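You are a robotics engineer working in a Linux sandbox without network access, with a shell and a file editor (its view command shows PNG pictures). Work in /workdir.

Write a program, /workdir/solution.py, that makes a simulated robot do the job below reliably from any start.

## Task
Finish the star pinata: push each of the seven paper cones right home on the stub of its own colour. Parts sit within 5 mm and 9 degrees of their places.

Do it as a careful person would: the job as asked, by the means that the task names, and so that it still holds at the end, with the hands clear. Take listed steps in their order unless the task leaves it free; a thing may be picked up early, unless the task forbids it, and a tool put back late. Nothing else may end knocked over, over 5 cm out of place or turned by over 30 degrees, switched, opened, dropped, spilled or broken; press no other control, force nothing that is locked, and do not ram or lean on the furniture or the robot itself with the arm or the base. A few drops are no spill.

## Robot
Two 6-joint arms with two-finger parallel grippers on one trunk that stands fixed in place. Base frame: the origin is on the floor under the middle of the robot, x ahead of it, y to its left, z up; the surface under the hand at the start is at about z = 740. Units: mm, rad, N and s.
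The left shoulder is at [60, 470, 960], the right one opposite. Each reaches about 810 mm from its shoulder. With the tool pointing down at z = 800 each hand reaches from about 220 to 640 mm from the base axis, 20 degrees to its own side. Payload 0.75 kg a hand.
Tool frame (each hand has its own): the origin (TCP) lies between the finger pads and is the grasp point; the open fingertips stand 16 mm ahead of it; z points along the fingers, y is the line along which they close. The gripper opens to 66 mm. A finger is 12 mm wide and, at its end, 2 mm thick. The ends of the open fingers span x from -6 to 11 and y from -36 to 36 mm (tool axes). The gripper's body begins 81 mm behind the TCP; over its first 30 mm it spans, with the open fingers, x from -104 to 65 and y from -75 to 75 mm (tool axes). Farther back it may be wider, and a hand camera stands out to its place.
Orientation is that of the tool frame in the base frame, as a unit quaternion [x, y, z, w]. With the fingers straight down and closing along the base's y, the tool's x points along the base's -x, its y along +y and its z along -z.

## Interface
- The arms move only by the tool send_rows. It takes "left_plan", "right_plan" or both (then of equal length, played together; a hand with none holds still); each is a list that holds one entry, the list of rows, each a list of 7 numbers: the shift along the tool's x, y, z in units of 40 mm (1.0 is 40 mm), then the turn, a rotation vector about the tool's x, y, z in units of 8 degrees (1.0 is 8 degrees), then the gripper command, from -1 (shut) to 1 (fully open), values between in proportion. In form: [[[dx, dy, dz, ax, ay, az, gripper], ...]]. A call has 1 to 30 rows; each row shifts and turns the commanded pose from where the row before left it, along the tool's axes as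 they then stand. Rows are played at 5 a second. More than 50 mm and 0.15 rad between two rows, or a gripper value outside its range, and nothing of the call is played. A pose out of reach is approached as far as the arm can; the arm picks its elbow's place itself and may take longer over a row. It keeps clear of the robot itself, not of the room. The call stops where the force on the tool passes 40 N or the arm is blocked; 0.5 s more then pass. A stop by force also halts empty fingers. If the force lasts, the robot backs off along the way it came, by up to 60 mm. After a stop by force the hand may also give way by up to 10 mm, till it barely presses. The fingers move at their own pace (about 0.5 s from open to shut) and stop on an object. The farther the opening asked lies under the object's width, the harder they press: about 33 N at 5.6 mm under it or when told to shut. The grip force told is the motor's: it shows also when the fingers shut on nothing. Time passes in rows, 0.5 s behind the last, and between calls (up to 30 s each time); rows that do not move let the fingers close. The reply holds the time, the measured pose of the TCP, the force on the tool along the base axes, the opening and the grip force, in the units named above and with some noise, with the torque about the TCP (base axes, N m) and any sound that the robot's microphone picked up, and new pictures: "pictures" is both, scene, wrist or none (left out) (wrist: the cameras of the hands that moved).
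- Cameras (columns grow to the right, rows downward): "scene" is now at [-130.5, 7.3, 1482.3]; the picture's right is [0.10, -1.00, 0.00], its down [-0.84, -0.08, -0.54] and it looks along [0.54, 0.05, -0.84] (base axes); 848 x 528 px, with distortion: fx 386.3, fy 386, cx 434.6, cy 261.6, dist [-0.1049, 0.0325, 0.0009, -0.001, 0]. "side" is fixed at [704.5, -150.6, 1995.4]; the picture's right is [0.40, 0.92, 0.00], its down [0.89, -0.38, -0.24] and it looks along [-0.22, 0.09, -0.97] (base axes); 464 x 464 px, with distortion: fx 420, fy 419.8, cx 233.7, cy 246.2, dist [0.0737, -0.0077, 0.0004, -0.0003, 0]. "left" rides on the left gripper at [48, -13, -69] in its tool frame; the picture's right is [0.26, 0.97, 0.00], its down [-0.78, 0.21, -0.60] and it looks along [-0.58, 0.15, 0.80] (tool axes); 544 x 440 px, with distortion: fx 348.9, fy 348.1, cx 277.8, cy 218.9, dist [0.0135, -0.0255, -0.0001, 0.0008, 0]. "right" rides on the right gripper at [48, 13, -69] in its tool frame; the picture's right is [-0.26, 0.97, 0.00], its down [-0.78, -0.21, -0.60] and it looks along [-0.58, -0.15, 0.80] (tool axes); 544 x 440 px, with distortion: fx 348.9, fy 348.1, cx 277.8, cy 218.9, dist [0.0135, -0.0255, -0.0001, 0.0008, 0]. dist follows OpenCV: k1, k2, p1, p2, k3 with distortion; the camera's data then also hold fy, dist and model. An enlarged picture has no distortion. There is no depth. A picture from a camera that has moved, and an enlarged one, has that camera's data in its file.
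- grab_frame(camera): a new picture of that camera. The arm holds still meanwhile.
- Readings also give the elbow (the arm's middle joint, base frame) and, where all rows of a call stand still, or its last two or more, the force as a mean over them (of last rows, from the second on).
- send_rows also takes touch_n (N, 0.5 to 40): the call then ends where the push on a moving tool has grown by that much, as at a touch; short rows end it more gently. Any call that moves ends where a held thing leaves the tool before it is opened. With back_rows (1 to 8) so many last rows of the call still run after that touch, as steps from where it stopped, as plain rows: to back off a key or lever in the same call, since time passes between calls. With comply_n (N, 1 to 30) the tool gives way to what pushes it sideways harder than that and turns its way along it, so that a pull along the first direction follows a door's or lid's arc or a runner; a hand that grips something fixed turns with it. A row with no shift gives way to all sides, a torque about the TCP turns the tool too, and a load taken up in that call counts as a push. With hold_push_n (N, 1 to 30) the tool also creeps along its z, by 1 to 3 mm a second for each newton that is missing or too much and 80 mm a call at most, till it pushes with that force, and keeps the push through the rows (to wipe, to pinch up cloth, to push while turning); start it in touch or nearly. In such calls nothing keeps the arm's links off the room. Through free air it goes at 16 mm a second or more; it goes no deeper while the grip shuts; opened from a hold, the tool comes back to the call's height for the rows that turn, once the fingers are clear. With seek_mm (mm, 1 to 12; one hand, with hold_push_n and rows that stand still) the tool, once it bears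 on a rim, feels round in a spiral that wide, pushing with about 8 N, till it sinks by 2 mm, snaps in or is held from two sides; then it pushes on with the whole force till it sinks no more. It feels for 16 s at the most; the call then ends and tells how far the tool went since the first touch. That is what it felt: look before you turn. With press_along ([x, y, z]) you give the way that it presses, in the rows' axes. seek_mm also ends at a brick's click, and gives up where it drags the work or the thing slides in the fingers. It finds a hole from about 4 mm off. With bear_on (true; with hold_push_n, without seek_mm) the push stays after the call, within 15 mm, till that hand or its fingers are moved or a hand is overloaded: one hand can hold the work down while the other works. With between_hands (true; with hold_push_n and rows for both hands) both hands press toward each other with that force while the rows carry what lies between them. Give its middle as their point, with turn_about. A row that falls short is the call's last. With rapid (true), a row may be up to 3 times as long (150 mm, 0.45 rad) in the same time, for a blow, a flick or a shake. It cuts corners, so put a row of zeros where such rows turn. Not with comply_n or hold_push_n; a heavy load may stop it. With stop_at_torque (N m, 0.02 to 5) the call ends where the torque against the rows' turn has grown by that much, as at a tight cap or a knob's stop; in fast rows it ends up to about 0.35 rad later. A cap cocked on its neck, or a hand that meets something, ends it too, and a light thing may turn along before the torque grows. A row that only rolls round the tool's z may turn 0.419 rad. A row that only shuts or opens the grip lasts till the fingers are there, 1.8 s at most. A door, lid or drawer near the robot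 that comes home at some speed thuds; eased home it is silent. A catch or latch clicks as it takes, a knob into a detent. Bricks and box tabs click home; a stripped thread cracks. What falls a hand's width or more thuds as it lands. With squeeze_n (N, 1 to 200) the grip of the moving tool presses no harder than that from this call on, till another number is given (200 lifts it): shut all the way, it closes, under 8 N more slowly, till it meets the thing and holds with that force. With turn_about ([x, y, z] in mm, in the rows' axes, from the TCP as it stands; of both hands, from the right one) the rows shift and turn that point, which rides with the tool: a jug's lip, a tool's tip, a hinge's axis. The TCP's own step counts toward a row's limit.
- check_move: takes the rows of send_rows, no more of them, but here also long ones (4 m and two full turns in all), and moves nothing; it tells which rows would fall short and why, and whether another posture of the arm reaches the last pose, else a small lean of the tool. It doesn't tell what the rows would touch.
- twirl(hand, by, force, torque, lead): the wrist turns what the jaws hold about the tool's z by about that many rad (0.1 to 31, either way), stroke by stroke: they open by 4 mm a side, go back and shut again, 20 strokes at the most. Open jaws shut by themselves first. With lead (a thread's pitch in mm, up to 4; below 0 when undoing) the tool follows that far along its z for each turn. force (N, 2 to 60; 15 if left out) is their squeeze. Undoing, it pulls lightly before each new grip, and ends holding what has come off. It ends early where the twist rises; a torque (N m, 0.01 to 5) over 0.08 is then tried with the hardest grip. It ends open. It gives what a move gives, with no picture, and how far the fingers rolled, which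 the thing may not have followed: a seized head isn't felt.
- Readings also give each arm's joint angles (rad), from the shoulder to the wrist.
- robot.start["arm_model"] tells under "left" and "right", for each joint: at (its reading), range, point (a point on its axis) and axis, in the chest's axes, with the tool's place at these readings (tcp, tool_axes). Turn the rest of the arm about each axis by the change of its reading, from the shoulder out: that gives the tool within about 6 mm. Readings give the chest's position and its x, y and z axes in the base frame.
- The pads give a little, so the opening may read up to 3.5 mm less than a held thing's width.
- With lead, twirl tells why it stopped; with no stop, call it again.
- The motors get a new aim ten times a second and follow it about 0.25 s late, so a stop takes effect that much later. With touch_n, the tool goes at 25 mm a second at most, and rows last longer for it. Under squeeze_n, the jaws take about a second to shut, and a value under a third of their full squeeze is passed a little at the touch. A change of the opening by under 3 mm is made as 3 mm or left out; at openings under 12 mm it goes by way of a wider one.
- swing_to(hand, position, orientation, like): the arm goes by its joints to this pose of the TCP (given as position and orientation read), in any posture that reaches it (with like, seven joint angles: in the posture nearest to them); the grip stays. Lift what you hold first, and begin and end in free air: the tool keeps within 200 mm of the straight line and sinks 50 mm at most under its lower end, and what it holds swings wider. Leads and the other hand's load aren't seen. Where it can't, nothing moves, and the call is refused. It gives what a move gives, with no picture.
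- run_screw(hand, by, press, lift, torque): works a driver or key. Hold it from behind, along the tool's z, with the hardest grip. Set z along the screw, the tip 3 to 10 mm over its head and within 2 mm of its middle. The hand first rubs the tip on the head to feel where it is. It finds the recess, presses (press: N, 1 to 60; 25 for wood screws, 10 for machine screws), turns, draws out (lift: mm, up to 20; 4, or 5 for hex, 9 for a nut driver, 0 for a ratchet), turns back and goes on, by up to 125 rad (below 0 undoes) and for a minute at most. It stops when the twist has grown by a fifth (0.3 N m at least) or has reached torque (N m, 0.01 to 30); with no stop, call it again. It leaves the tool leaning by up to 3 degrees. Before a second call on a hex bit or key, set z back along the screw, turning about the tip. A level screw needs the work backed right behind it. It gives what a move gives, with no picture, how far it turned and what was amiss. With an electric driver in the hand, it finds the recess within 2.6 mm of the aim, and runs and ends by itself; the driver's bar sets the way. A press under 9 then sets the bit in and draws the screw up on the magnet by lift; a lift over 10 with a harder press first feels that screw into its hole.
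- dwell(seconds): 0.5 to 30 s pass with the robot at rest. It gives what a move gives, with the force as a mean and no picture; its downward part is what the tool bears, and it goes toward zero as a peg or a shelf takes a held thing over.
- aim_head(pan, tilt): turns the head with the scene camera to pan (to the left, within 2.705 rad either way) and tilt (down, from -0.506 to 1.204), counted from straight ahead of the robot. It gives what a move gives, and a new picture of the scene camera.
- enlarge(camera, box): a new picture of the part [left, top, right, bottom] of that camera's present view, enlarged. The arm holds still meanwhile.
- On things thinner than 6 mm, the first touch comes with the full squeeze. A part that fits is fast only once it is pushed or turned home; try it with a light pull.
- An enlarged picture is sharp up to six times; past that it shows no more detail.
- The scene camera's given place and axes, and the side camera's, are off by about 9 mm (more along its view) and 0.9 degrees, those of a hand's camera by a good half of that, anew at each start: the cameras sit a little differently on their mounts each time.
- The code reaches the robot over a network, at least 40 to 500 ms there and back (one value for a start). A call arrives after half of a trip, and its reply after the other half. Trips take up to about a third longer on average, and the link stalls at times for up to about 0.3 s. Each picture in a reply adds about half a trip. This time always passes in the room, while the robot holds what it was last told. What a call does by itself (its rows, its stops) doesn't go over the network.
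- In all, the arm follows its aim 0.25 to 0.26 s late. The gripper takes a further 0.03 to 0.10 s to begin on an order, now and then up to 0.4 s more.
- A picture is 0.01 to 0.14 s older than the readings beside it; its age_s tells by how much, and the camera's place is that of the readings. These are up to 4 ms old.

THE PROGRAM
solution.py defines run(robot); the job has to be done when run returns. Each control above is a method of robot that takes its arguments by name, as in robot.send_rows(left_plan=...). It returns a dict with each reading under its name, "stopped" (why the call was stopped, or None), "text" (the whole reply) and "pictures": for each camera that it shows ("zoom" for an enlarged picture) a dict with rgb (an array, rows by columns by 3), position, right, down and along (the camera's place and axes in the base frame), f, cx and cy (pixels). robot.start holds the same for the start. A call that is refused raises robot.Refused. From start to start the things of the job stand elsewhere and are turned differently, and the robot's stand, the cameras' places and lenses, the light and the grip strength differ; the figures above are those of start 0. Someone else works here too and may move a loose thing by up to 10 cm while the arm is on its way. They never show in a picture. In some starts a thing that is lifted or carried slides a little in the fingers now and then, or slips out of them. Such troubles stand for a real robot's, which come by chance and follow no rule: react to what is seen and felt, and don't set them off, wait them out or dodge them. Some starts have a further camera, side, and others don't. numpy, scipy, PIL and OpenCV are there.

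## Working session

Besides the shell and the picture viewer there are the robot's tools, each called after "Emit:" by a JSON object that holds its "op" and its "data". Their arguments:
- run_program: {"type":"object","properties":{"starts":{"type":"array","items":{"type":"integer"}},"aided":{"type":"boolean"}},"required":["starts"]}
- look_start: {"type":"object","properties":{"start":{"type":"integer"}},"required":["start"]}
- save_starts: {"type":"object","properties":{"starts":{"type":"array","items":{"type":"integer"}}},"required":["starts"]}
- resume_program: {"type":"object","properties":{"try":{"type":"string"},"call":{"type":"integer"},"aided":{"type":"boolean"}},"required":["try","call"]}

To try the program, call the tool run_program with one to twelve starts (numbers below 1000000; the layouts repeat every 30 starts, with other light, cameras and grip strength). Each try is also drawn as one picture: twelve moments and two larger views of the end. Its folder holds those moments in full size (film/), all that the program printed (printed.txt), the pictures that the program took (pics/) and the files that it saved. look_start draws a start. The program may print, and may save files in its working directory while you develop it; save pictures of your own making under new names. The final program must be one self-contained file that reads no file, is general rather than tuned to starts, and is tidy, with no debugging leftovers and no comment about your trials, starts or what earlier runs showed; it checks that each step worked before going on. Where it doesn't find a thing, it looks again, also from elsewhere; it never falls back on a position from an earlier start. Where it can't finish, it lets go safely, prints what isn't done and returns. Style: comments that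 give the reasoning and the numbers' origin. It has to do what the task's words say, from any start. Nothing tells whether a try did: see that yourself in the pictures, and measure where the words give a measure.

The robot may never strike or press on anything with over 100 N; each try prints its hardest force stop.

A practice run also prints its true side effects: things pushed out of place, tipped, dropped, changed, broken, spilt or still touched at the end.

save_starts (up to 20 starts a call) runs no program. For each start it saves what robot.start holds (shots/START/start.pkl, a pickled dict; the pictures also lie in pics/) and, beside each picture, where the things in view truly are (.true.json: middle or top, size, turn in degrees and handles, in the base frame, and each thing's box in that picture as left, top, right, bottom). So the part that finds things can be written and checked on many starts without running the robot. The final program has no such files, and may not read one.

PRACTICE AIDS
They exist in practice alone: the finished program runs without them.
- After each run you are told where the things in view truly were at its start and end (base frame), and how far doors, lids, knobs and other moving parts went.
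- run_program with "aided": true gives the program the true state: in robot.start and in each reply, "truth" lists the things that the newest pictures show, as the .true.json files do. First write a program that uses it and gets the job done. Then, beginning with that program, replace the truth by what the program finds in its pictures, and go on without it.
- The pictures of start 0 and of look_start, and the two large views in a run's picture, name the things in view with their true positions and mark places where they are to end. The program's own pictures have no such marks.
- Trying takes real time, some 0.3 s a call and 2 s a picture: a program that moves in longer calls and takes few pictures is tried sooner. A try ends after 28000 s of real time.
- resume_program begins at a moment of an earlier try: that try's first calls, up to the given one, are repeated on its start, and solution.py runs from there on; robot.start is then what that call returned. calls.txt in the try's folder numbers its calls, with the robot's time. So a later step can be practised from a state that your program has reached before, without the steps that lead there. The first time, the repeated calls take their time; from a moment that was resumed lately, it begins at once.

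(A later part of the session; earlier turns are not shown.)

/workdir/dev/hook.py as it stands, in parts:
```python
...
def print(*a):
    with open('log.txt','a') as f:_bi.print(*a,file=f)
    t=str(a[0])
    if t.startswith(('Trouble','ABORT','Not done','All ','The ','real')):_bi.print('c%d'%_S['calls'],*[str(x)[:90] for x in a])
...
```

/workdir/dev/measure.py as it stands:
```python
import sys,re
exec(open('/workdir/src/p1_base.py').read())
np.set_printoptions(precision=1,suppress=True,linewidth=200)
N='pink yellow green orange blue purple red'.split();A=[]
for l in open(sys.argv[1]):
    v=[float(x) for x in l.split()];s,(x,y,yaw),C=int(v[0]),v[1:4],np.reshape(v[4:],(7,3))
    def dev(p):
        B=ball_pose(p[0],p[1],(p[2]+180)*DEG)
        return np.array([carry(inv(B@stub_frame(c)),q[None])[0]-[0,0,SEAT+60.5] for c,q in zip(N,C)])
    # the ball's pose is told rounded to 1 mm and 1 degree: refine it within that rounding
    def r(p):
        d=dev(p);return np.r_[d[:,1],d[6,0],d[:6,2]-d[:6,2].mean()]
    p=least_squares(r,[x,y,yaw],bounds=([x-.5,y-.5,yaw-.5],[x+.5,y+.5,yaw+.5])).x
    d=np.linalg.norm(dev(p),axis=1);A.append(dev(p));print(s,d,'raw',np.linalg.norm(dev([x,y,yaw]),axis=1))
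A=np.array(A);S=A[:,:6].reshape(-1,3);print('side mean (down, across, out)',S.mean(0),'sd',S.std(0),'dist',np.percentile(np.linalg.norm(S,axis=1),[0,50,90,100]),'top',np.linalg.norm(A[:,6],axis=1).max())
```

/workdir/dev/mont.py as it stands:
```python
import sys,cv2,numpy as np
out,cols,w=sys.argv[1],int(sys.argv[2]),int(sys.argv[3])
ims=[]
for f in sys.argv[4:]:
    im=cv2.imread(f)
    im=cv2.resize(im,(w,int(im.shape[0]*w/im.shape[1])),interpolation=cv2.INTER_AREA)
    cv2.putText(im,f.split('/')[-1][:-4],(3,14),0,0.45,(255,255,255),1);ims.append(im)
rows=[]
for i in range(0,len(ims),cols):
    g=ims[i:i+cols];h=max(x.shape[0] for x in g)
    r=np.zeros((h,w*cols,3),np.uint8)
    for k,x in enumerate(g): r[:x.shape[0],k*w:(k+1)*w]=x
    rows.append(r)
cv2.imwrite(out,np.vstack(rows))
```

View /workdir/runs/033_start1017/film.png

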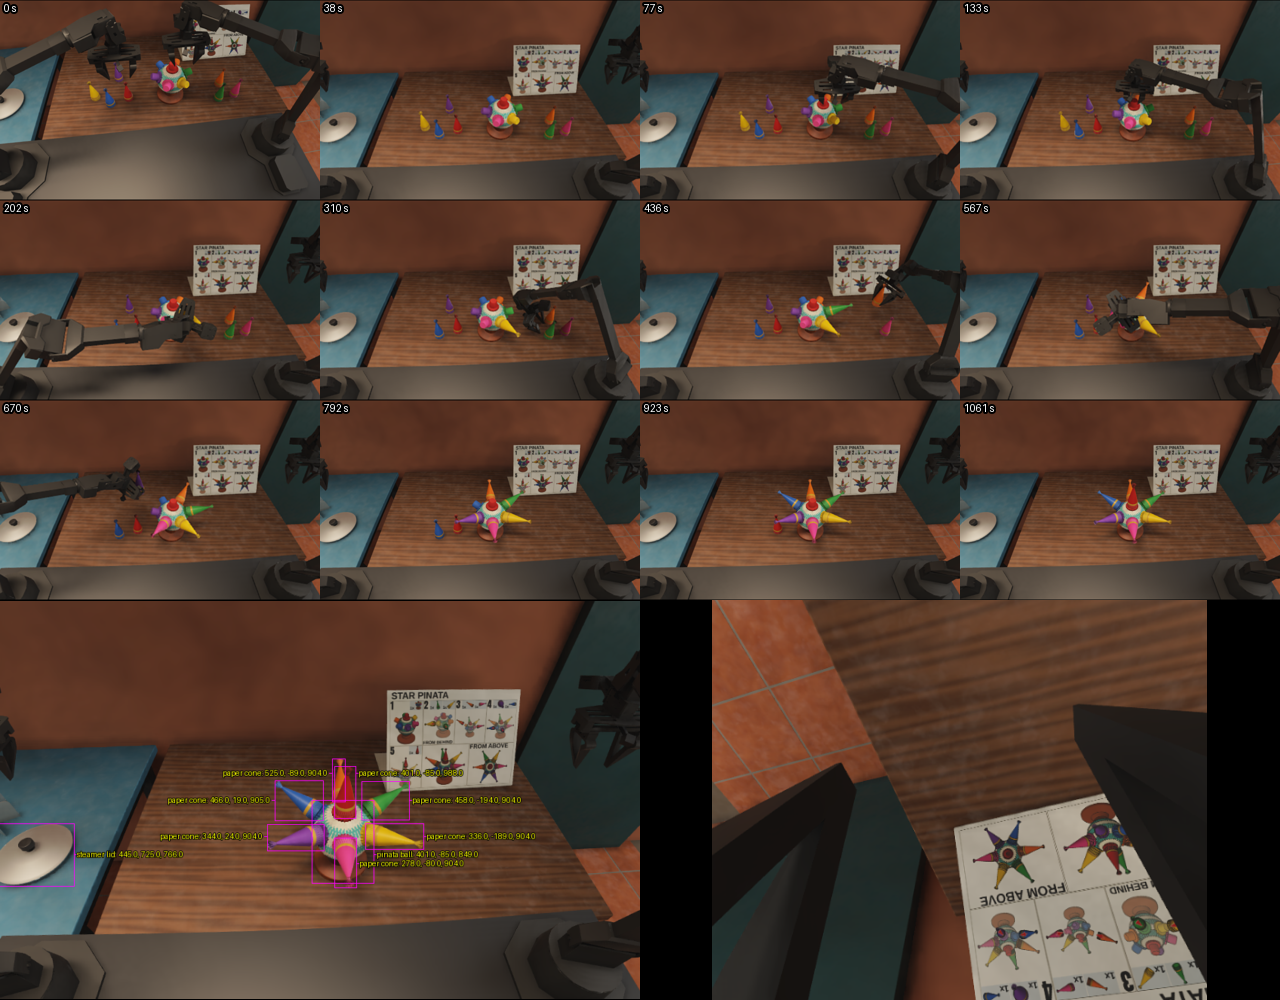

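```bash
cd /workdir; sed -n 48,112p runs/033_start1017/calls.txt | awk '{printf "%s:%s:%s  ",$1,$2,substr($4,1,5)} END{print ""}'; ls runs/033_start1017/pics | grep png | sed -n 30,75p | tr '\n' ' '; cat runs/033_start1017/pics/$(ls runs/033_start1017/pics | grep json | sed -n 40p)
```

```text
48:64.4:enlar  49:64.9:enlar  50:65.4:enlar  51:76.8:send_  52:77.7:send_  53:79.7:send_  54:80.6:send_  55:81.5:send_  56:82.3:send_  57:83.2:send_  58:85.0:send_  59:85.9:send_  60:87.9:send_  61:88.8:send_  62:89.6:send_  63:90.5:send_  64:92.2:send_  65:95.8:send_  66:96.8:send_  67:98.7:send_  68:100.8:send_  69:106.7:send_  70:107.6:swing  71:107.7:grab_  72:108.5:enlar  73:109.1:enlar  74:109.5:enlar  75:110.0:enlar  76:110.5:enlar  77:110.9:enlar  78:111.4:enlar  79:111.9:enlar  80:117.1:send_  81:117.9:send_  82:119.9:send_  83:120.8:send_  84:121.7:send_  85:122.5:send_  86:123.4:send_  87:125.2:send_  88:126.1:send_  89:128.0:send_  90:129.7:send_  91:133.3:send_  92:134.8:send_  93:138.7:send_  94:140.4:send_  95:142.4:send_  96:148.4:send_  97:148.5:grab_  98:149.3:enlar  99:149.9:enlar  100:150.4:enlar  101:150.9:enlar  102:151.4:enlar  103:151.8:enlar  104:152.3:enlar  105:152.8:enlar  106:159.7:send_  107:162.6:send_  108:163.4:send_  109:166.0:send_  110:166.9:send_  111:167.8:send_  112:168.8:send_  
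039_zoom.png 042_right.png 044_right.png 047_right.png 050_scene.png 051_zoom.png 052_zoom.png 053_zoom.png 054_zoom.png 055_zoom.png 056_zoom.png 057_zoom.png 058_zoom.png 061_right.png 067_right.png 069_right.png 084_scene.png 085_zoom.png 086_zoom.png 087_zoom.png 088_zoom.png 089_zoom.png 090_zoom.png 091_zoom.png 092_zoom.png 095_right.png 100_right.png 103_right.png 115_scene.png 116_zoom.png 117_zoom.png 118_zoom.png 119_zoom.png 120_zoom.png 121_zoom.png 122_zoom.png 123_zoom.png 127_left.png 133_left.png 135_left.png 142_left.png 146_left.png 153_left.png 156_left.png 160_left.png 167_left.png {"position": [-116.5, -4.6, 1500.5], "right": [-0.0505, -0.9987, 0.0], "down": [-0.7027, 0.0355, -0.7106], "along": [0.7097, -0.0359, -0.7036], "f": 2646.5, "cx": 955.7, "cy": 190.4, "age_s": 0.044}
```

Emit:
{"op": "run_program", "data": {"starts": [1026,1027,1028,1029,1030,1031,1037,1044,1050,1064,1077,1091]}}

```text
start 1026: the program ran to its end; ended at 967 s after 492 calls; force stops 0; side effects: none; picture: runs/034_start1026/film.png
truly, at the start (base frame, mm): pinata ball middle [497.0, -11.0, 849.0], turned -139.0 degrees; paper cone middle [551.0, -307.0, 801.0], turned 142.0 degrees; paper cone middle [505.0, 424.0, 801.0], turned -74.0 degrees; paper cone middle [508.0, -220.0, 801.0], turned 159.0 degrees; paper cone middle [596.0, -193.0, 801.0], turned 56.0 degrees; paper cone middle [356.0, 209.0, 801.0], turned -28.0 degrees; paper cone middle [449.0, 255.0, 801.0], turned 153.0 degrees; paper cone middle [566.0, 246.0, 801.0], turned -6.0 degrees
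truly, at the end (base frame, mm): pinata ball middle [423.0, 10.0, 849.0], turned 149.0 degrees; paper cone middle [318.0, 75.0, 904.0], turned -120.0 degrees; paper cone middle [316.0, -50.0, 904.0], turned -152.0 degrees; paper cone middle [420.0, -113.0, 904.0], turned 69.0 degrees; paper cone middle [529.0, -54.0, 904.0], turned 49.0 degrees; paper cone middle [531.0, 70.0, 904.0], turned 11.0 degrees; paper cone middle [427.0, 134.0, 904.0], turned -109.0 degrees; paper cone middle [423.0, 11.0, 988.0], turned -7.0 degrees
All cones are home.

start 1027: the program ran to its end; ended at 1019 s after 519 calls; force stops 0; side effects: none; picture: runs/034_start1027/film.png
truly, at the start (base frame, mm): pinata ball middle [389.0, -3.0, 849.0], turned -115.0 degrees; paper cone middle [506.0, -531.0, 801.0], turned 158.0 degrees; paper cone middle [390.0, 306.0, 801.0], turned 46.0 degrees; paper cone middle [365.0, -212.0, 801.0], turned 123.0 degrees; paper cone middle [530.0, -394.0, 801.0], turned -121.0 degrees; paper cone middle [311.0, 207.0, 801.0], turned -106.0 degrees; paper cone middle [516.0, 338.0, 801.0], turned -7.0 degrees; paper cone middle [471.0, 235.0, 801.0], turned 81.0 degrees
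truly, at the end (base frame, mm): pinata ball middle [402.0, -1.0, 849.0], turned 153.0 degrees; paper cone middle [293.0, 55.0, 904.0], turned -111.0 degrees; paper cone middle [299.0, -69.0, 904.0], turned -28.0 degrees; paper cone middle [409.0, -124.0, 904.0], turned 1.0 degrees; paper cone middle [512.0, -56.0, 904.0], turned -109.0 degrees; paper cone middle [505.0, 67.0, 904.0], turned -49.0 degrees; paper cone middle [396.0, 123.0, 904.0], turned 114.0 degrees; paper cone middle [402.0, -1.0, 988.0], turned 94.0 degrees; steamer lid middle [495.0, 725.0, 766.0], turned -90.0 degrees
All cones are home.

start 1028: the program ran to its end; ended at 1010 s after 510 calls; force stops 0; side effects: none; picture: runs/034_start1028/film.png
truly, at the start (base frame, mm): pinata ball middle [490.0, 16.0, 849.0], turned 88.0 degrees; paper cone middle [544.0, -475.0, 801.0], turned 41.0 degrees; paper cone middle [365.0, 382.0, 801.0], turned 151.0 degrees; paper cone middle [333.0, -281.0, 801.0], turned -64.0 degrees; paper cone middle [552.0, -323.0, 801.0], turned 143.0 degrees; paper cone middle [332.0, 119.0, 801.0], turned -79.0 degrees; paper cone middle [648.0, 273.0, 801.0], turned 68.0 degrees; paper cone middle [424.0, 259.0, 801.0], turned -71.0 degrees
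truly, at the end (base frame, mm): pinata ball middle [371.0, -92.0, 849.0], turned 148.0 degrees; paper cone middle [266.0, -28.0, 904.0], turned -159.0 degrees; paper cone middle [262.0, -150.0, 904.0], turned 122.0 degrees; paper cone middle [367.0, -215.0, 904.0], turned 170.0 degrees; paper cone middle [476.0, -157.0, 904.0], turned 81.0 degrees; paper cone middle [479.0, -35.0, 905.0], turned -46.0 degrees; paper cone middle [374.0, 30.0, 905.0], turned 171.0 degrees; paper cone middle [371.0, -93.0, 988.0], turned -82.0 degrees; steamer lid middle [445.0, 825.0, 766.0], turned -90.0 degrees
All cones are home.

start 1029: the program ran to its end; ended at 1113 s after 539 calls; force stops 0; side effects: none; picture: runs/034_start1029/film.png
truly, at the start (base frame, mm): pinata ball middle [419.0, -162.0, 849.0], turned -98.0 degrees; paper cone middle [478.0, -503.0, 801.0], turned -156.0 degrees; paper cone middle [350.0, 239.0, 801.0], turned 110.0 degrees; paper cone middle [378.0, -458.0, 801.0], turned 76.0 degrees; paper cone middle [525.0, -420.0, 801.0], turned -115.0 degrees; paper cone middle [440.0, 134.0, 801.0], turned 114.0 degrees; paper cone middle [612.0, 184.0, 801.0], turned -36.0 degrees; paper cone middle [464.0, 58.0, 801.0], turned 15.0 degrees
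truly, at the end (base frame, mm): pinata ball middle [409.0, -113.0, 849.0], turned 162.0 degrees; paper cone middle [292.0, -75.0, 904.0], turned -82.0 degrees; paper cone middle [318.0, -195.0, 904.0], turned 115.0 degrees; paper cone middle [435.0, -233.0, 904.0], turned -1.0 degrees; paper cone middle [527.0, -150.0, 904.0], turned -85.0 degrees; paper cone middle [500.0, -32.0, 906.0], turned 153.0 degrees; paper cone middle [384.0, 8.0, 904.0], turned 91.0 degrees; paper cone middle [410.0, -113.0, 988.0], turned 39.0 degrees; steamer lid middle [495.0, 725.0, 766.0], turned -90.0 degrees
All cones are home.

start 1030: the program ran to its end; ended at 1325 s after 592 calls; force stops 0; side effects: none; picture: runs/034_start1030/film.png
truly, at the start (base frame, mm): pinata ball middle [542.0, -119.0, 849.0], turned -25.0 degrees; paper cone middle [418.0, -489.0, 801.0], turned 16.0 degrees; paper cone middle [383.0, 297.0, 801.0], turned 9.0 degrees; paper cone middle [355.0, -217.0, 801.0], turned -86.0 degrees; paper cone middle [417.0, -346.0, 801.0], turned 170.0 degrees; paper cone middle [430.0, 179.0, 801.0], turned 78.0 degrees; paper cone middle [560.0, 306.0, 801.0], turned -74.0 degrees; paper cone middle [498.0, 68.0, 801.0], turned -101.0 degrees
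truly, at the end (base frame, mm): pinata ball middle [413.0, -89.0, 849.0], turned 159.0 degrees; paper cone middle [297.0, -44.0, 904.0], turned -134.0 degrees; paper cone middle [317.0, -167.0, 904.0], turned -37.0 degrees; paper cone middle [432.0, -210.0, 904.0], turned 46.0 degrees; paper cone middle [528.0, -133.0, 904.0], turned -138.0 degrees; paper cone middle [506.0, -12.0, 906.0], turned 129.0 degrees; paper cone middle [392.0, 33.0, 904.0], turned 15.0 degrees; paper cone middle [413.0, -89.0, 988.0], turned -81.0 degrees; steamer lid middle [495.0, 775.0, 766.0], turned -90.0 degrees
Trouble: the green cone does not go on its stub.
All cones are home.

start 1031: the program ran to its end; ended at 1197 s after 552 calls; force stops 0; side effects: none; picture: runs/034_start1031/film.png
truly, at the start (base frame, mm): pinata ball middle [532.0, -91.0, 849.0], turned -3.0 degrees; paper cone middle [599.0, -501.0, 801.0], turned 51.0 degrees; paper cone middle [384.0, 296.0, 801.0], turned 21.0 degrees; paper cone middle [471.0, -372.0, 801.0], turned 165.0 degrees; paper cone middle [494.0, -297.0, 801.0], turned -118.0 degrees; paper cone middle [516.0, 61.0, 801.0], turned -12.0 degrees; paper cone middle [582.0, 379.0, 801.0], turned 82.0 degrees; paper cone middle [432.0, 177.0, 801.0], turned -33.0 degrees
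truly, at the end (base frame, mm): pinata ball middle [459.0, -114.0, 849.0], turned 164.0 degrees; paper cone middle [341.0, -79.0, 904.0], turned 142.0 degrees; paper cone middle [371.0, -199.0, 904.0], turned -35.0 degrees; paper cone middle [488.0, -233.0, 904.0], turned 63.0 degrees; paper cone middle [577.0, -149.0, 904.0], turned -117.0 degrees; paper cone middle [547.0, -29.0, 906.0], turned 101.0 degrees; paper cone middle [431.0, 6.0, 904.0], turned 164.0 degrees; paper cone middle [459.0, -114.0, 988.0], turned -69.0 degrees; steamer lid middle [545.0, 775.0, 766.0], turned -90.0 degrees
All cones are home.

start 1037: the program ran to its end; ended at 1447 s after 793 calls; force stops 0; side effects: none; picture: runs/034_start1037/film.png
truly, at the start (base frame, mm): pinata ball middle [661.0, -105.0, 849.0], turned 166.0 degrees; paper cone middle [396.0, -510.0, 801.0], turned -54.0 degrees; paper cone middle [405.0, 112.0, 801.0], turned 61.0 degrees; paper cone middle [438.0, -273.0, 801.0], turned 64.0 degrees; paper cone middle [517.0, -270.0, 801.0], turned -49.0 degrees; paper cone middle [426.0, -99.0, 801.0], turned 162.0 degrees; paper cone middle [646.0, 79.0, 801.0], turned -177.0 degrees; paper cone middle [507.0, 131.0, 801.0], turned -134.0 degrees
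truly, at the end (base frame, mm): pinata ball middle [447.0, -62.0, 849.0], turned 104.0 degrees; paper cone middle [417.0, 57.0, 904.0], turned 42.0 degrees; paper cone middle [328.0, -29.0, 904.0], turned 155.0 degrees; paper cone middle [358.0, -149.0, 904.0], turned 155.0 degrees; paper cone middle [478.0, -182.0, 904.0], turned -98.0 degrees; paper cone middle [566.0, -96.0, 904.0], turned -155.0 degrees; paper cone middle [535.0, 23.0, 905.0], turned 163.0 degrees; paper cone middle [446.0, -62.0, 988.0], turned -131.0 degrees; steamer lid middle [495.0, 675.0, 766.0], turned -90.0 degrees
Trouble: the ball is not where it was.
Trouble: the right arm fell short: out of reach.
All cones are home.

start 1044: the program ran to its end; ended at 1024 s after 509 calls; force stops 0; side effects: none; picture: runs/034_start1044/film.png
truly, at the start (base frame, mm): pinata ball middle [417.0, -20.0, 849.0], turned -53.0 degrees; paper cone middle [620.0, -375.0, 801.0], turned 120.0 degrees; paper cone middle [440.0, 359.0, 801.0], turned 56.0 degrees; paper cone middle [387.0, -413.0, 801.0], turned 53.0 degrees; paper cone middle [591.0, -256.0, 801.0], turned -76.0 degrees; paper cone middle [308.0, 266.0, 801.0], turned 149.0 degrees; paper cone middle [678.0, 168.0, 801.0], turned 57.0 degrees; paper cone middle [588.0, 134.0, 801.0], turned 178.0 degrees
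truly, at the end (base frame, mm): pinata ball middle [413.0, -9.0, 849.0], turned 149.0 degrees; paper cone middle [307.0, 53.0, 904.0], turned -140.0 degrees; paper cone middle [306.0, -71.0, 904.0], turned -31.0 degrees; paper cone middle [411.0, -133.0, 904.0], turned -38.0 degrees; paper cone middle [519.0, -72.0, 904.0], turned -95.0 degrees; paper cone middle [519.0, 50.0, 906.0], turned -100.0 degrees; paper cone middle [414.0, 114.0, 904.0], turned -175.0 degrees; paper cone middle [413.0, -10.0, 988.0], turned 164.0 degrees; steamer lid middle [495.0, 775.0, 766.0], turned -90.0 degrees
All cones are home.

start 1050: the program ran to its end; ended at 1146 s after 576 calls; force stops 0; side effects: none; picture: runs/034_start1050/film.png
truly, at the start (base frame, mm): pinata ball middle [594.0, 39.0, 849.0], turned -35.0 degrees; paper cone middle [387.0, -481.0, 801.0], turned 62.0 degrees; paper cone middle [354.0, 394.0, 801.0], turned 96.0 degrees; paper cone middle [384.0, -262.0, 801.0], turned -17.0 degrees; paper cone middle [496.0, -402.0, 801.0], turned -62.0 degrees; paper cone middle [355.0, 243.0, 801.0], turned -142.0 degrees; paper cone middle [419.0, 467.0, 801.0], turned 43.0 degrees; paper cone middle [365.0, 123.0, 801.0], turned 105.0 degrees
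truly, at the end (base frame, mm): pinata ball middle [414.0, -48.0, 849.0], turned -170.0 degrees; paper cone middle [293.0, -69.0, 904.0], turned -86.0 degrees; paper cone middle [372.0, -164.0, 904.0], turned 133.0 degrees; paper cone middle [493.0, -142.0, 904.0], turned -124.0 degrees; paper cone middle [535.0, -27.0, 904.0], turned 31.0 degrees; paper cone middle [456.0, 67.0, 905.0], turned -28.0 degrees; paper cone middle [335.0, 47.0, 904.0], turned -153.0 degrees; paper cone middle [414.0, -49.0, 988.0], turned 128.0 degrees
Trouble: the orange cone does not go on its stub.
All cones are home.

start 1064: the program ran to its end; ended at 1372 s after 589 calls; force stops 0; side effects: none; picture: runs/034_start1064/film.png
truly, at the start (base frame, mm): pinata ball middle [477.0, -239.0, 849.0], turned -108.0 degrees; paper cone middle [468.0, -542.0, 801.0], turned 165.0 degrees; paper cone middle [396.0, 187.0, 801.0], turned 8.0 degrees; paper cone middle [405.0, -448.0, 801.0], turned -142.0 degrees; paper cone middle [568.0, -442.0, 801.0], turned 180.0 degrees; paper cone middle [329.0, -1.0, 801.0], turned -71.0 degrees; paper cone middle [478.0, 124.0, 801.0], turned 45.0 degrees; paper cone middle [569.0, -57.0, 801.0], turned 90.0 degrees
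truly, at the end (base frame, mm): pinata ball middle [452.0, 103.0, 849.0], turned -31.0 degrees; paper cone middle [557.0, 38.0, 904.0], turned 71.0 degrees; paper cone middle [559.0, 163.0, 904.0], turned 130.0 degrees; paper cone middle [454.0, 226.0, 904.0], turned -176.0 degrees; paper cone middle [346.0, 167.0, 904.0], turned 49.0 degrees; paper cone middle [343.0, 44.0, 904.0], turned -24.0 degrees; paper cone middle [449.0, -20.0, 904.0], turned -10.0 degrees; paper cone middle [452.0, 103.0, 988.0], turned 70.0 degrees; steamer lid middle [495.0, 675.0, 766.0], turned -90.0 degrees
Trouble: the right arm fell short: out of reach.
All cones are home.

start 1077: the program ran to its end; ended at 1034 s after 510 calls; force stops 0; side effects: none; picture: runs/034_start1077/film.png
truly, at the start (base frame, mm): pinata ball middle [408.0, -135.0, 849.0], turned 155.0 degrees; paper cone middle [364.0, -469.0, 801.0], turned 83.0 degrees; paper cone middle [429.0, 248.0, 801.0], turned -83.0 degrees; paper cone middle [349.0, -377.0, 801.0], turned 6.0 degrees; paper cone middle [442.0, -408.0, 801.0], turned 165.0 degrees; paper cone middle [379.0, 169.0, 801.0], turned 39.0 degrees; paper cone middle [542.0, 130.0, 801.0], turned -159.0 degrees; paper cone middle [405.0, 79.0, 801.0], turned -150.0 degrees
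truly, at the end (base frame, mm): pinata ball middle [395.0, -80.0, 849.0], turned 179.0 degrees; paper cone middle [272.0, -78.0, 904.0], turned 172.0 degrees; paper cone middle [331.0, -186.0, 904.0], turned -90.0 degrees; paper cone middle [455.0, -188.0, 904.0], turned -156.0 degrees; paper cone middle [518.0, -83.0, 904.0], turned 91.0 degrees; paper cone middle [458.0, 26.0, 904.0], turned 140.0 degrees; paper cone middle [335.0, 27.0, 904.0], turned 10.0 degrees; paper cone middle [396.0, -81.0, 988.0], turned -133.0 degrees; steamer lid middle [445.0, 725.0, 766.0], turned -90.0 degrees
Trouble: the right arm fell short: out of reach.
All cones are home.

start 1091: the program ran to its end; ended at 1121 s after 519 calls; force stops 0; side effects: none; picture: runs/034_start1091/film.png
truly, at the start (base frame, mm): pinata ball middle [532.0, -91.0, 849.0], turned -3.0 degrees; paper cone middle [599.0, -501.0, 801.0], turned 51.0 degrees; paper cone middle [384.0, 296.0, 801.0], turned 21.0 degrees; paper cone middle [471.0, -372.0, 801.0], turned 165.0 degrees; paper cone middle [494.0, -297.0, 801.0], turned -118.0 degrees; paper cone middle [516.0, 61.0, 801.0], turned -12.0 degrees; paper cone middle [582.0, 379.0, 801.0], turned 82.0 degrees; paper cone middle [432.0, 177.0, 801.0], turned -33.0 degrees
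truly, at the end (base frame, mm): pinata ball middle [452.0, -66.0, 849.0], turned 165.0 degrees; paper cone middle [333.0, -35.0, 904.0], turned 144.0 degrees; paper cone middle [366.0, -154.0, 904.0], turned -34.0 degrees; paper cone middle [484.0, -186.0, 904.0], turned 65.0 degrees; paper cone middle [571.0, -98.0, 904.0], turned -118.0 degrees; paper cone middle [538.0, 20.0, 905.0], turned 108.0 degrees; paper cone middle [421.0, 53.0, 904.0], turned 165.0 degrees; paper cone middle [453.0, -67.0, 988.0], turned -68.0 degrees
All cones are home.
```

```bash
cd /workdir; cat > /tmp/e33.txt <<'E'
1014 419 -8 150 312 53 904 313 -71 904 419 -132 904 525 -70 904 524 53 905 418 115 904 419 -9 988
1015 439 -6 -160 323 -48 905 418 -127 905 534 -84 904 554 37 904 459 115 905 344 73 904 438 -6 988
1016 506 56 -29 614 -3 904 611 120 904 503 179 904 397 114 904 400 -8 905 508 -68 904 506 55 988
1017 401 -85 178 278 -80 904 336 -189 904 458 -194 904 525 -89 904 466 19 905 344 24 904 401 -85 988
1018 342 -38 178 219 -34 904 278 -143 904 400 -147 904 465 -41 904 406 66 905 284 71 904 342 -38 988
1019 390 -69 180 266 -70 904 328 -176 904 450 -177 904 513 -70 904 451 36 905 328 37 904 390 -70 988
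1020 415 -46 -176 292 -54 904 361 -158 904 483 -149 904 538 -39 904 469 64 905 346 56 904 414 -46 988
1021 369 12 152 259 69 904 265 -55 904 374 -111 904 478 -46 904 473 78 904 364 135 904 368 12 988
1022 364 8 151 256 67 904 259 -57 904 367 -116 904 473 -51 904 468 71 905 362 131 904 363 8 988
1023 403 13 146 300 81 905 292 -42 904 395 -110 904 505 -55 904 511 67 906 410 136 905 403 12 988
1024 458 -109 177 335 -101 904 391 -212 904 513 -219 904 581 -117 904 526 -6 905 403 1 905 458 -109 988
1025 407 -114 -153 297 -170 904 401 -237 904 510 -182 904 517 -57 904 413 9 904 304 -46 904 406 -114 988
1026 423 10 149 318 75 904 316 -50 904 420 -113 904 529 -54 904 531 70 904 427 134 904 423 11 988
1027 402 -1 153 293 55 904 299 -69 904 409 -124 904 512 -56 904 505 67 904 396 123 904 402 -1 988
1028 371 -92 148 266 -28 904 262 -150 904 367 -215 904 476 -157 904 479 -35 905 374 30 905 371 -93 988
1029 409 -113 162 292 -75 904 318 -195 904 435 -233 904 527 -150 904 500 -32 906 384 8 904 410 -113 988
1030 413 -89 159 297 -44 904 317 -167 904 432 -210 904 528 -133 904 506 -12 906 392 33 904 413 -89 988
1031 459 -114 164 341 -79 904 371 -199 904 488 -233 904 577 -149 904 547 -29 906 431 6 904 459 -114 988
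1037 447 -62 104 417 57 904 328 -29 904 358 -149 904 478 -182 904 566 -96 904 535 23 905 446 -62 988
1044 413 -9 149 307 53 904 306 -71 904 411 -133 904 519 -72 904 519 50 906 414 114 904 413 -10 988
1050 414 -48 -170 293 -69 904 372 -164 904 493 -142 904 535 -27 904 456 67 905 335 47 904 414 -49 988
1064 452 103 -31 557 38 904 559 163 904 454 226 904 346 167 904 343 44 904 449 -20 904 452 103 988
1077 395 -80 179 272 -78 904 331 -186 904 455 -188 904 518 -83 904 458 26 904 335 27 904 396 -81 988
1091 452 -66 165 333 -35 904 366 -154 904 484 -186 904 571 -98 904 538 20 905 421 53 904 453 -67 988
E
cat /tmp/e31.txt /tmp/e33.txt > /tmp/all.txt; python3 dev/measure.py /tmp/all.txt | cut -d' ' -f1-8 | tail -25 | head -24;  python3 dev/measure.py /tmp/all.txt | tail -1
python3 - <<'E'
import numpy as np
r=[]
for l in open('/tmp/all.txt'):
    v=np.array(l.split(),float);C=v[4:].reshape(7,3)
    r+=[np.hypot(*(c[:2]-v[1:3])) for c in C[:6] if c[2]==904]
print('radius of rested cones',len(r),np.mean(r).round(2),np.std(r).round(2),'sd from rounding alone',np.sqrt(2/12).round(2))
E
cat runs/03[134]_*/printed.txt | cut -c1-75 | sort | uniq -c
python3 dev/mont.py /tmp/m.png 4 420 $(for d in runs/034_*; do ls $d/pics/*zoom.png | sort -V | tail -1; done); cmp solution.py dev/solution_final1.py && cmp solution.py runs/034_start1091/solution.py && echo "solution.py is the tested file"
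```

```text
1014 [4.5 4.3 4.8 4.3 3.  4.8
1015 [3.8 3.8 4.8 4.5 3.3 4.4 0.7]
1016 [4.6 4.9 4.8 4.6 4.  4.8
1017 [4.6 4.3 4.5 5.1 3.3 4.3 0.5]
1018 [4.5 4.5 4.8 4.4 3.  4.7
1019 [4.8 4.4 4.8 4.8 3.1 4.4 0.8]
1020 [4.4 5.1 4.5 4.8 3.9 4.7 1.
1021 [5.  4.7 4.2 4.8 4.8 4.7
1022 [4.6 4.7 4.9 5.  2.8 4.8
1023 [3.9 4.7 4.4 4.3 1.8 4.1 1.1]
1024 [4.7 4.5 4.4 4.5 4.  3.8
1025 [4.6 4.6 5.  5.2 4.4 4.6
1026 [4.9 4.8 4.8 4.9 4.4 4.9 0.8]
1027 [4.2 5.1 4.7 4.3 4.4 5.1 0.6]
1028 [4.4 4.5 4.1 4.7 3.5 3.4 0.7]
1029 [4.7 4.4 4.3 4.6 1.9 4.7 0.7]
1030 [5.1 4.7 4.2 4.9 1.6 4.8 0.7]
1031 [4.6 4.2 4.1 4.3 2.6 4.5 0.5]
1037 [4.5 4.8 5.2 4.8 4.9 3.6 1.1]
1044 [4.3 4.7 4.8 4.5 2.2 4.8 0.7]
1050 [4.2 4.6 4.2 4.2 3.4 4.9 1.
1064 [5.2 4.5 4.4 4.7 4.8 4.4 0.6]
1077 [4.4 4.7 4.5 4.4 5.  4.4
1091 [4.7 4.4 4.9 4.2 2.8 4.9 0.9]
side mean (down, across, out) [3.8 0.  2.2] sd [0.6 0.5 0.4] dist [1.6 4.6 4.9 5.3] top 1.2444505305402742
radius of rested cones 182 123.31 0.45 sd from rounding alone 0.41
     36 All cones are home.
      1 The pink cone has slipped out.
      1 Trouble: the ball is not where it was.
      1 Trouble: the blue cone does not go on its stub.
      1 Trouble: the blue stub is not before the cone.
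      1 Trouble: the green cone does not go on its stub.
      1 Trouble: the left arm fell short: out of reach.
      2 Trouble: the orange cone does not go on its stub.
      1 Trouble: the red cone does not go on its stub.
      6 Trouble: the right arm fell short: out of reach.
      1 Trouble: the right arm fell short: stopped in row 1 (right hand): the held 
      1 Trouble: the right arm fell short: stopped in row 8 (right hand): the held 
solution.py is the tested file
```

View /tmp/m.png

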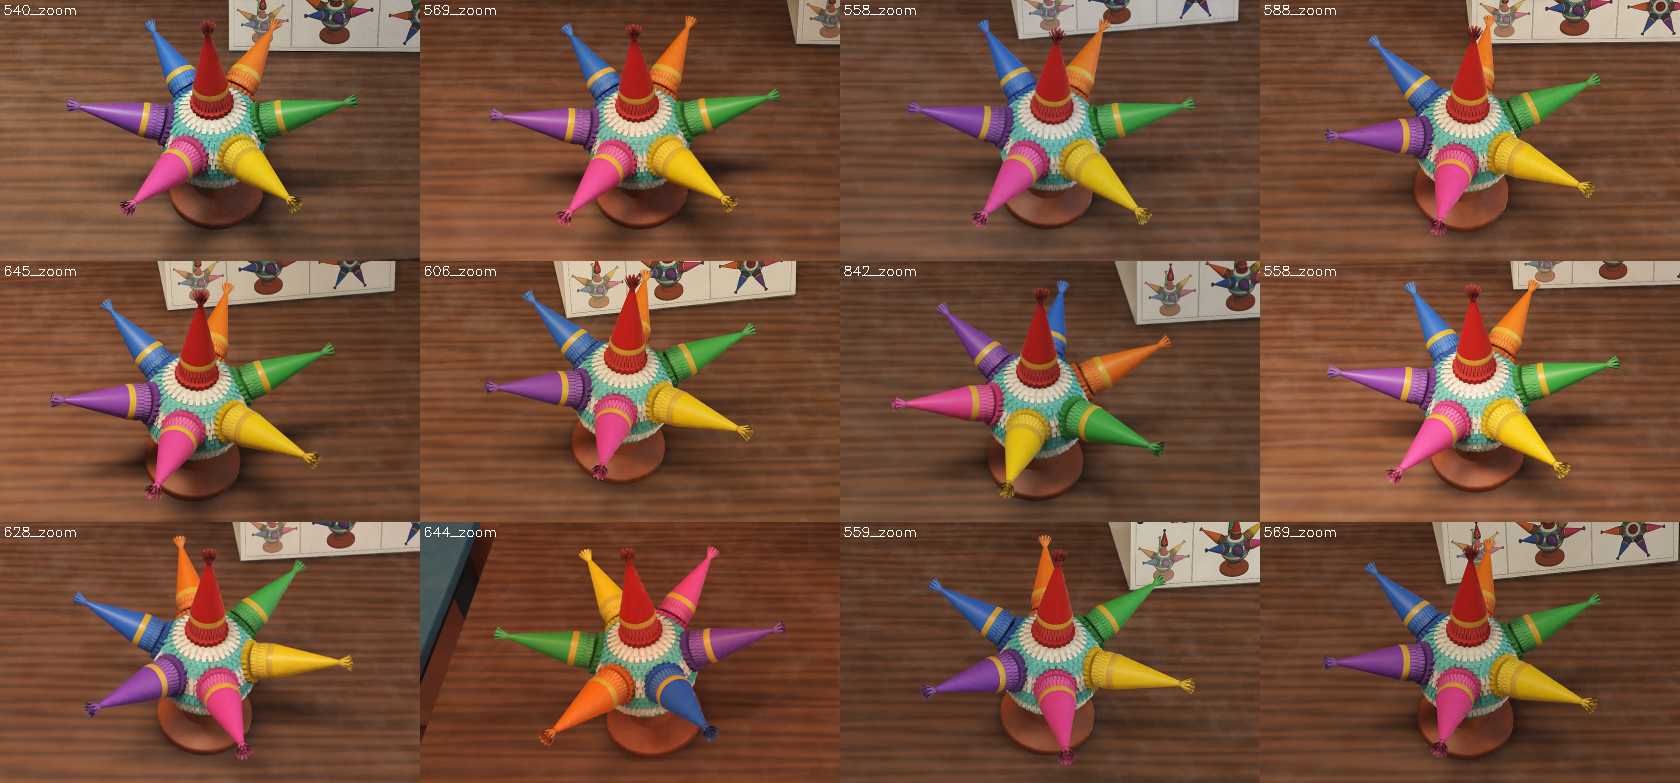

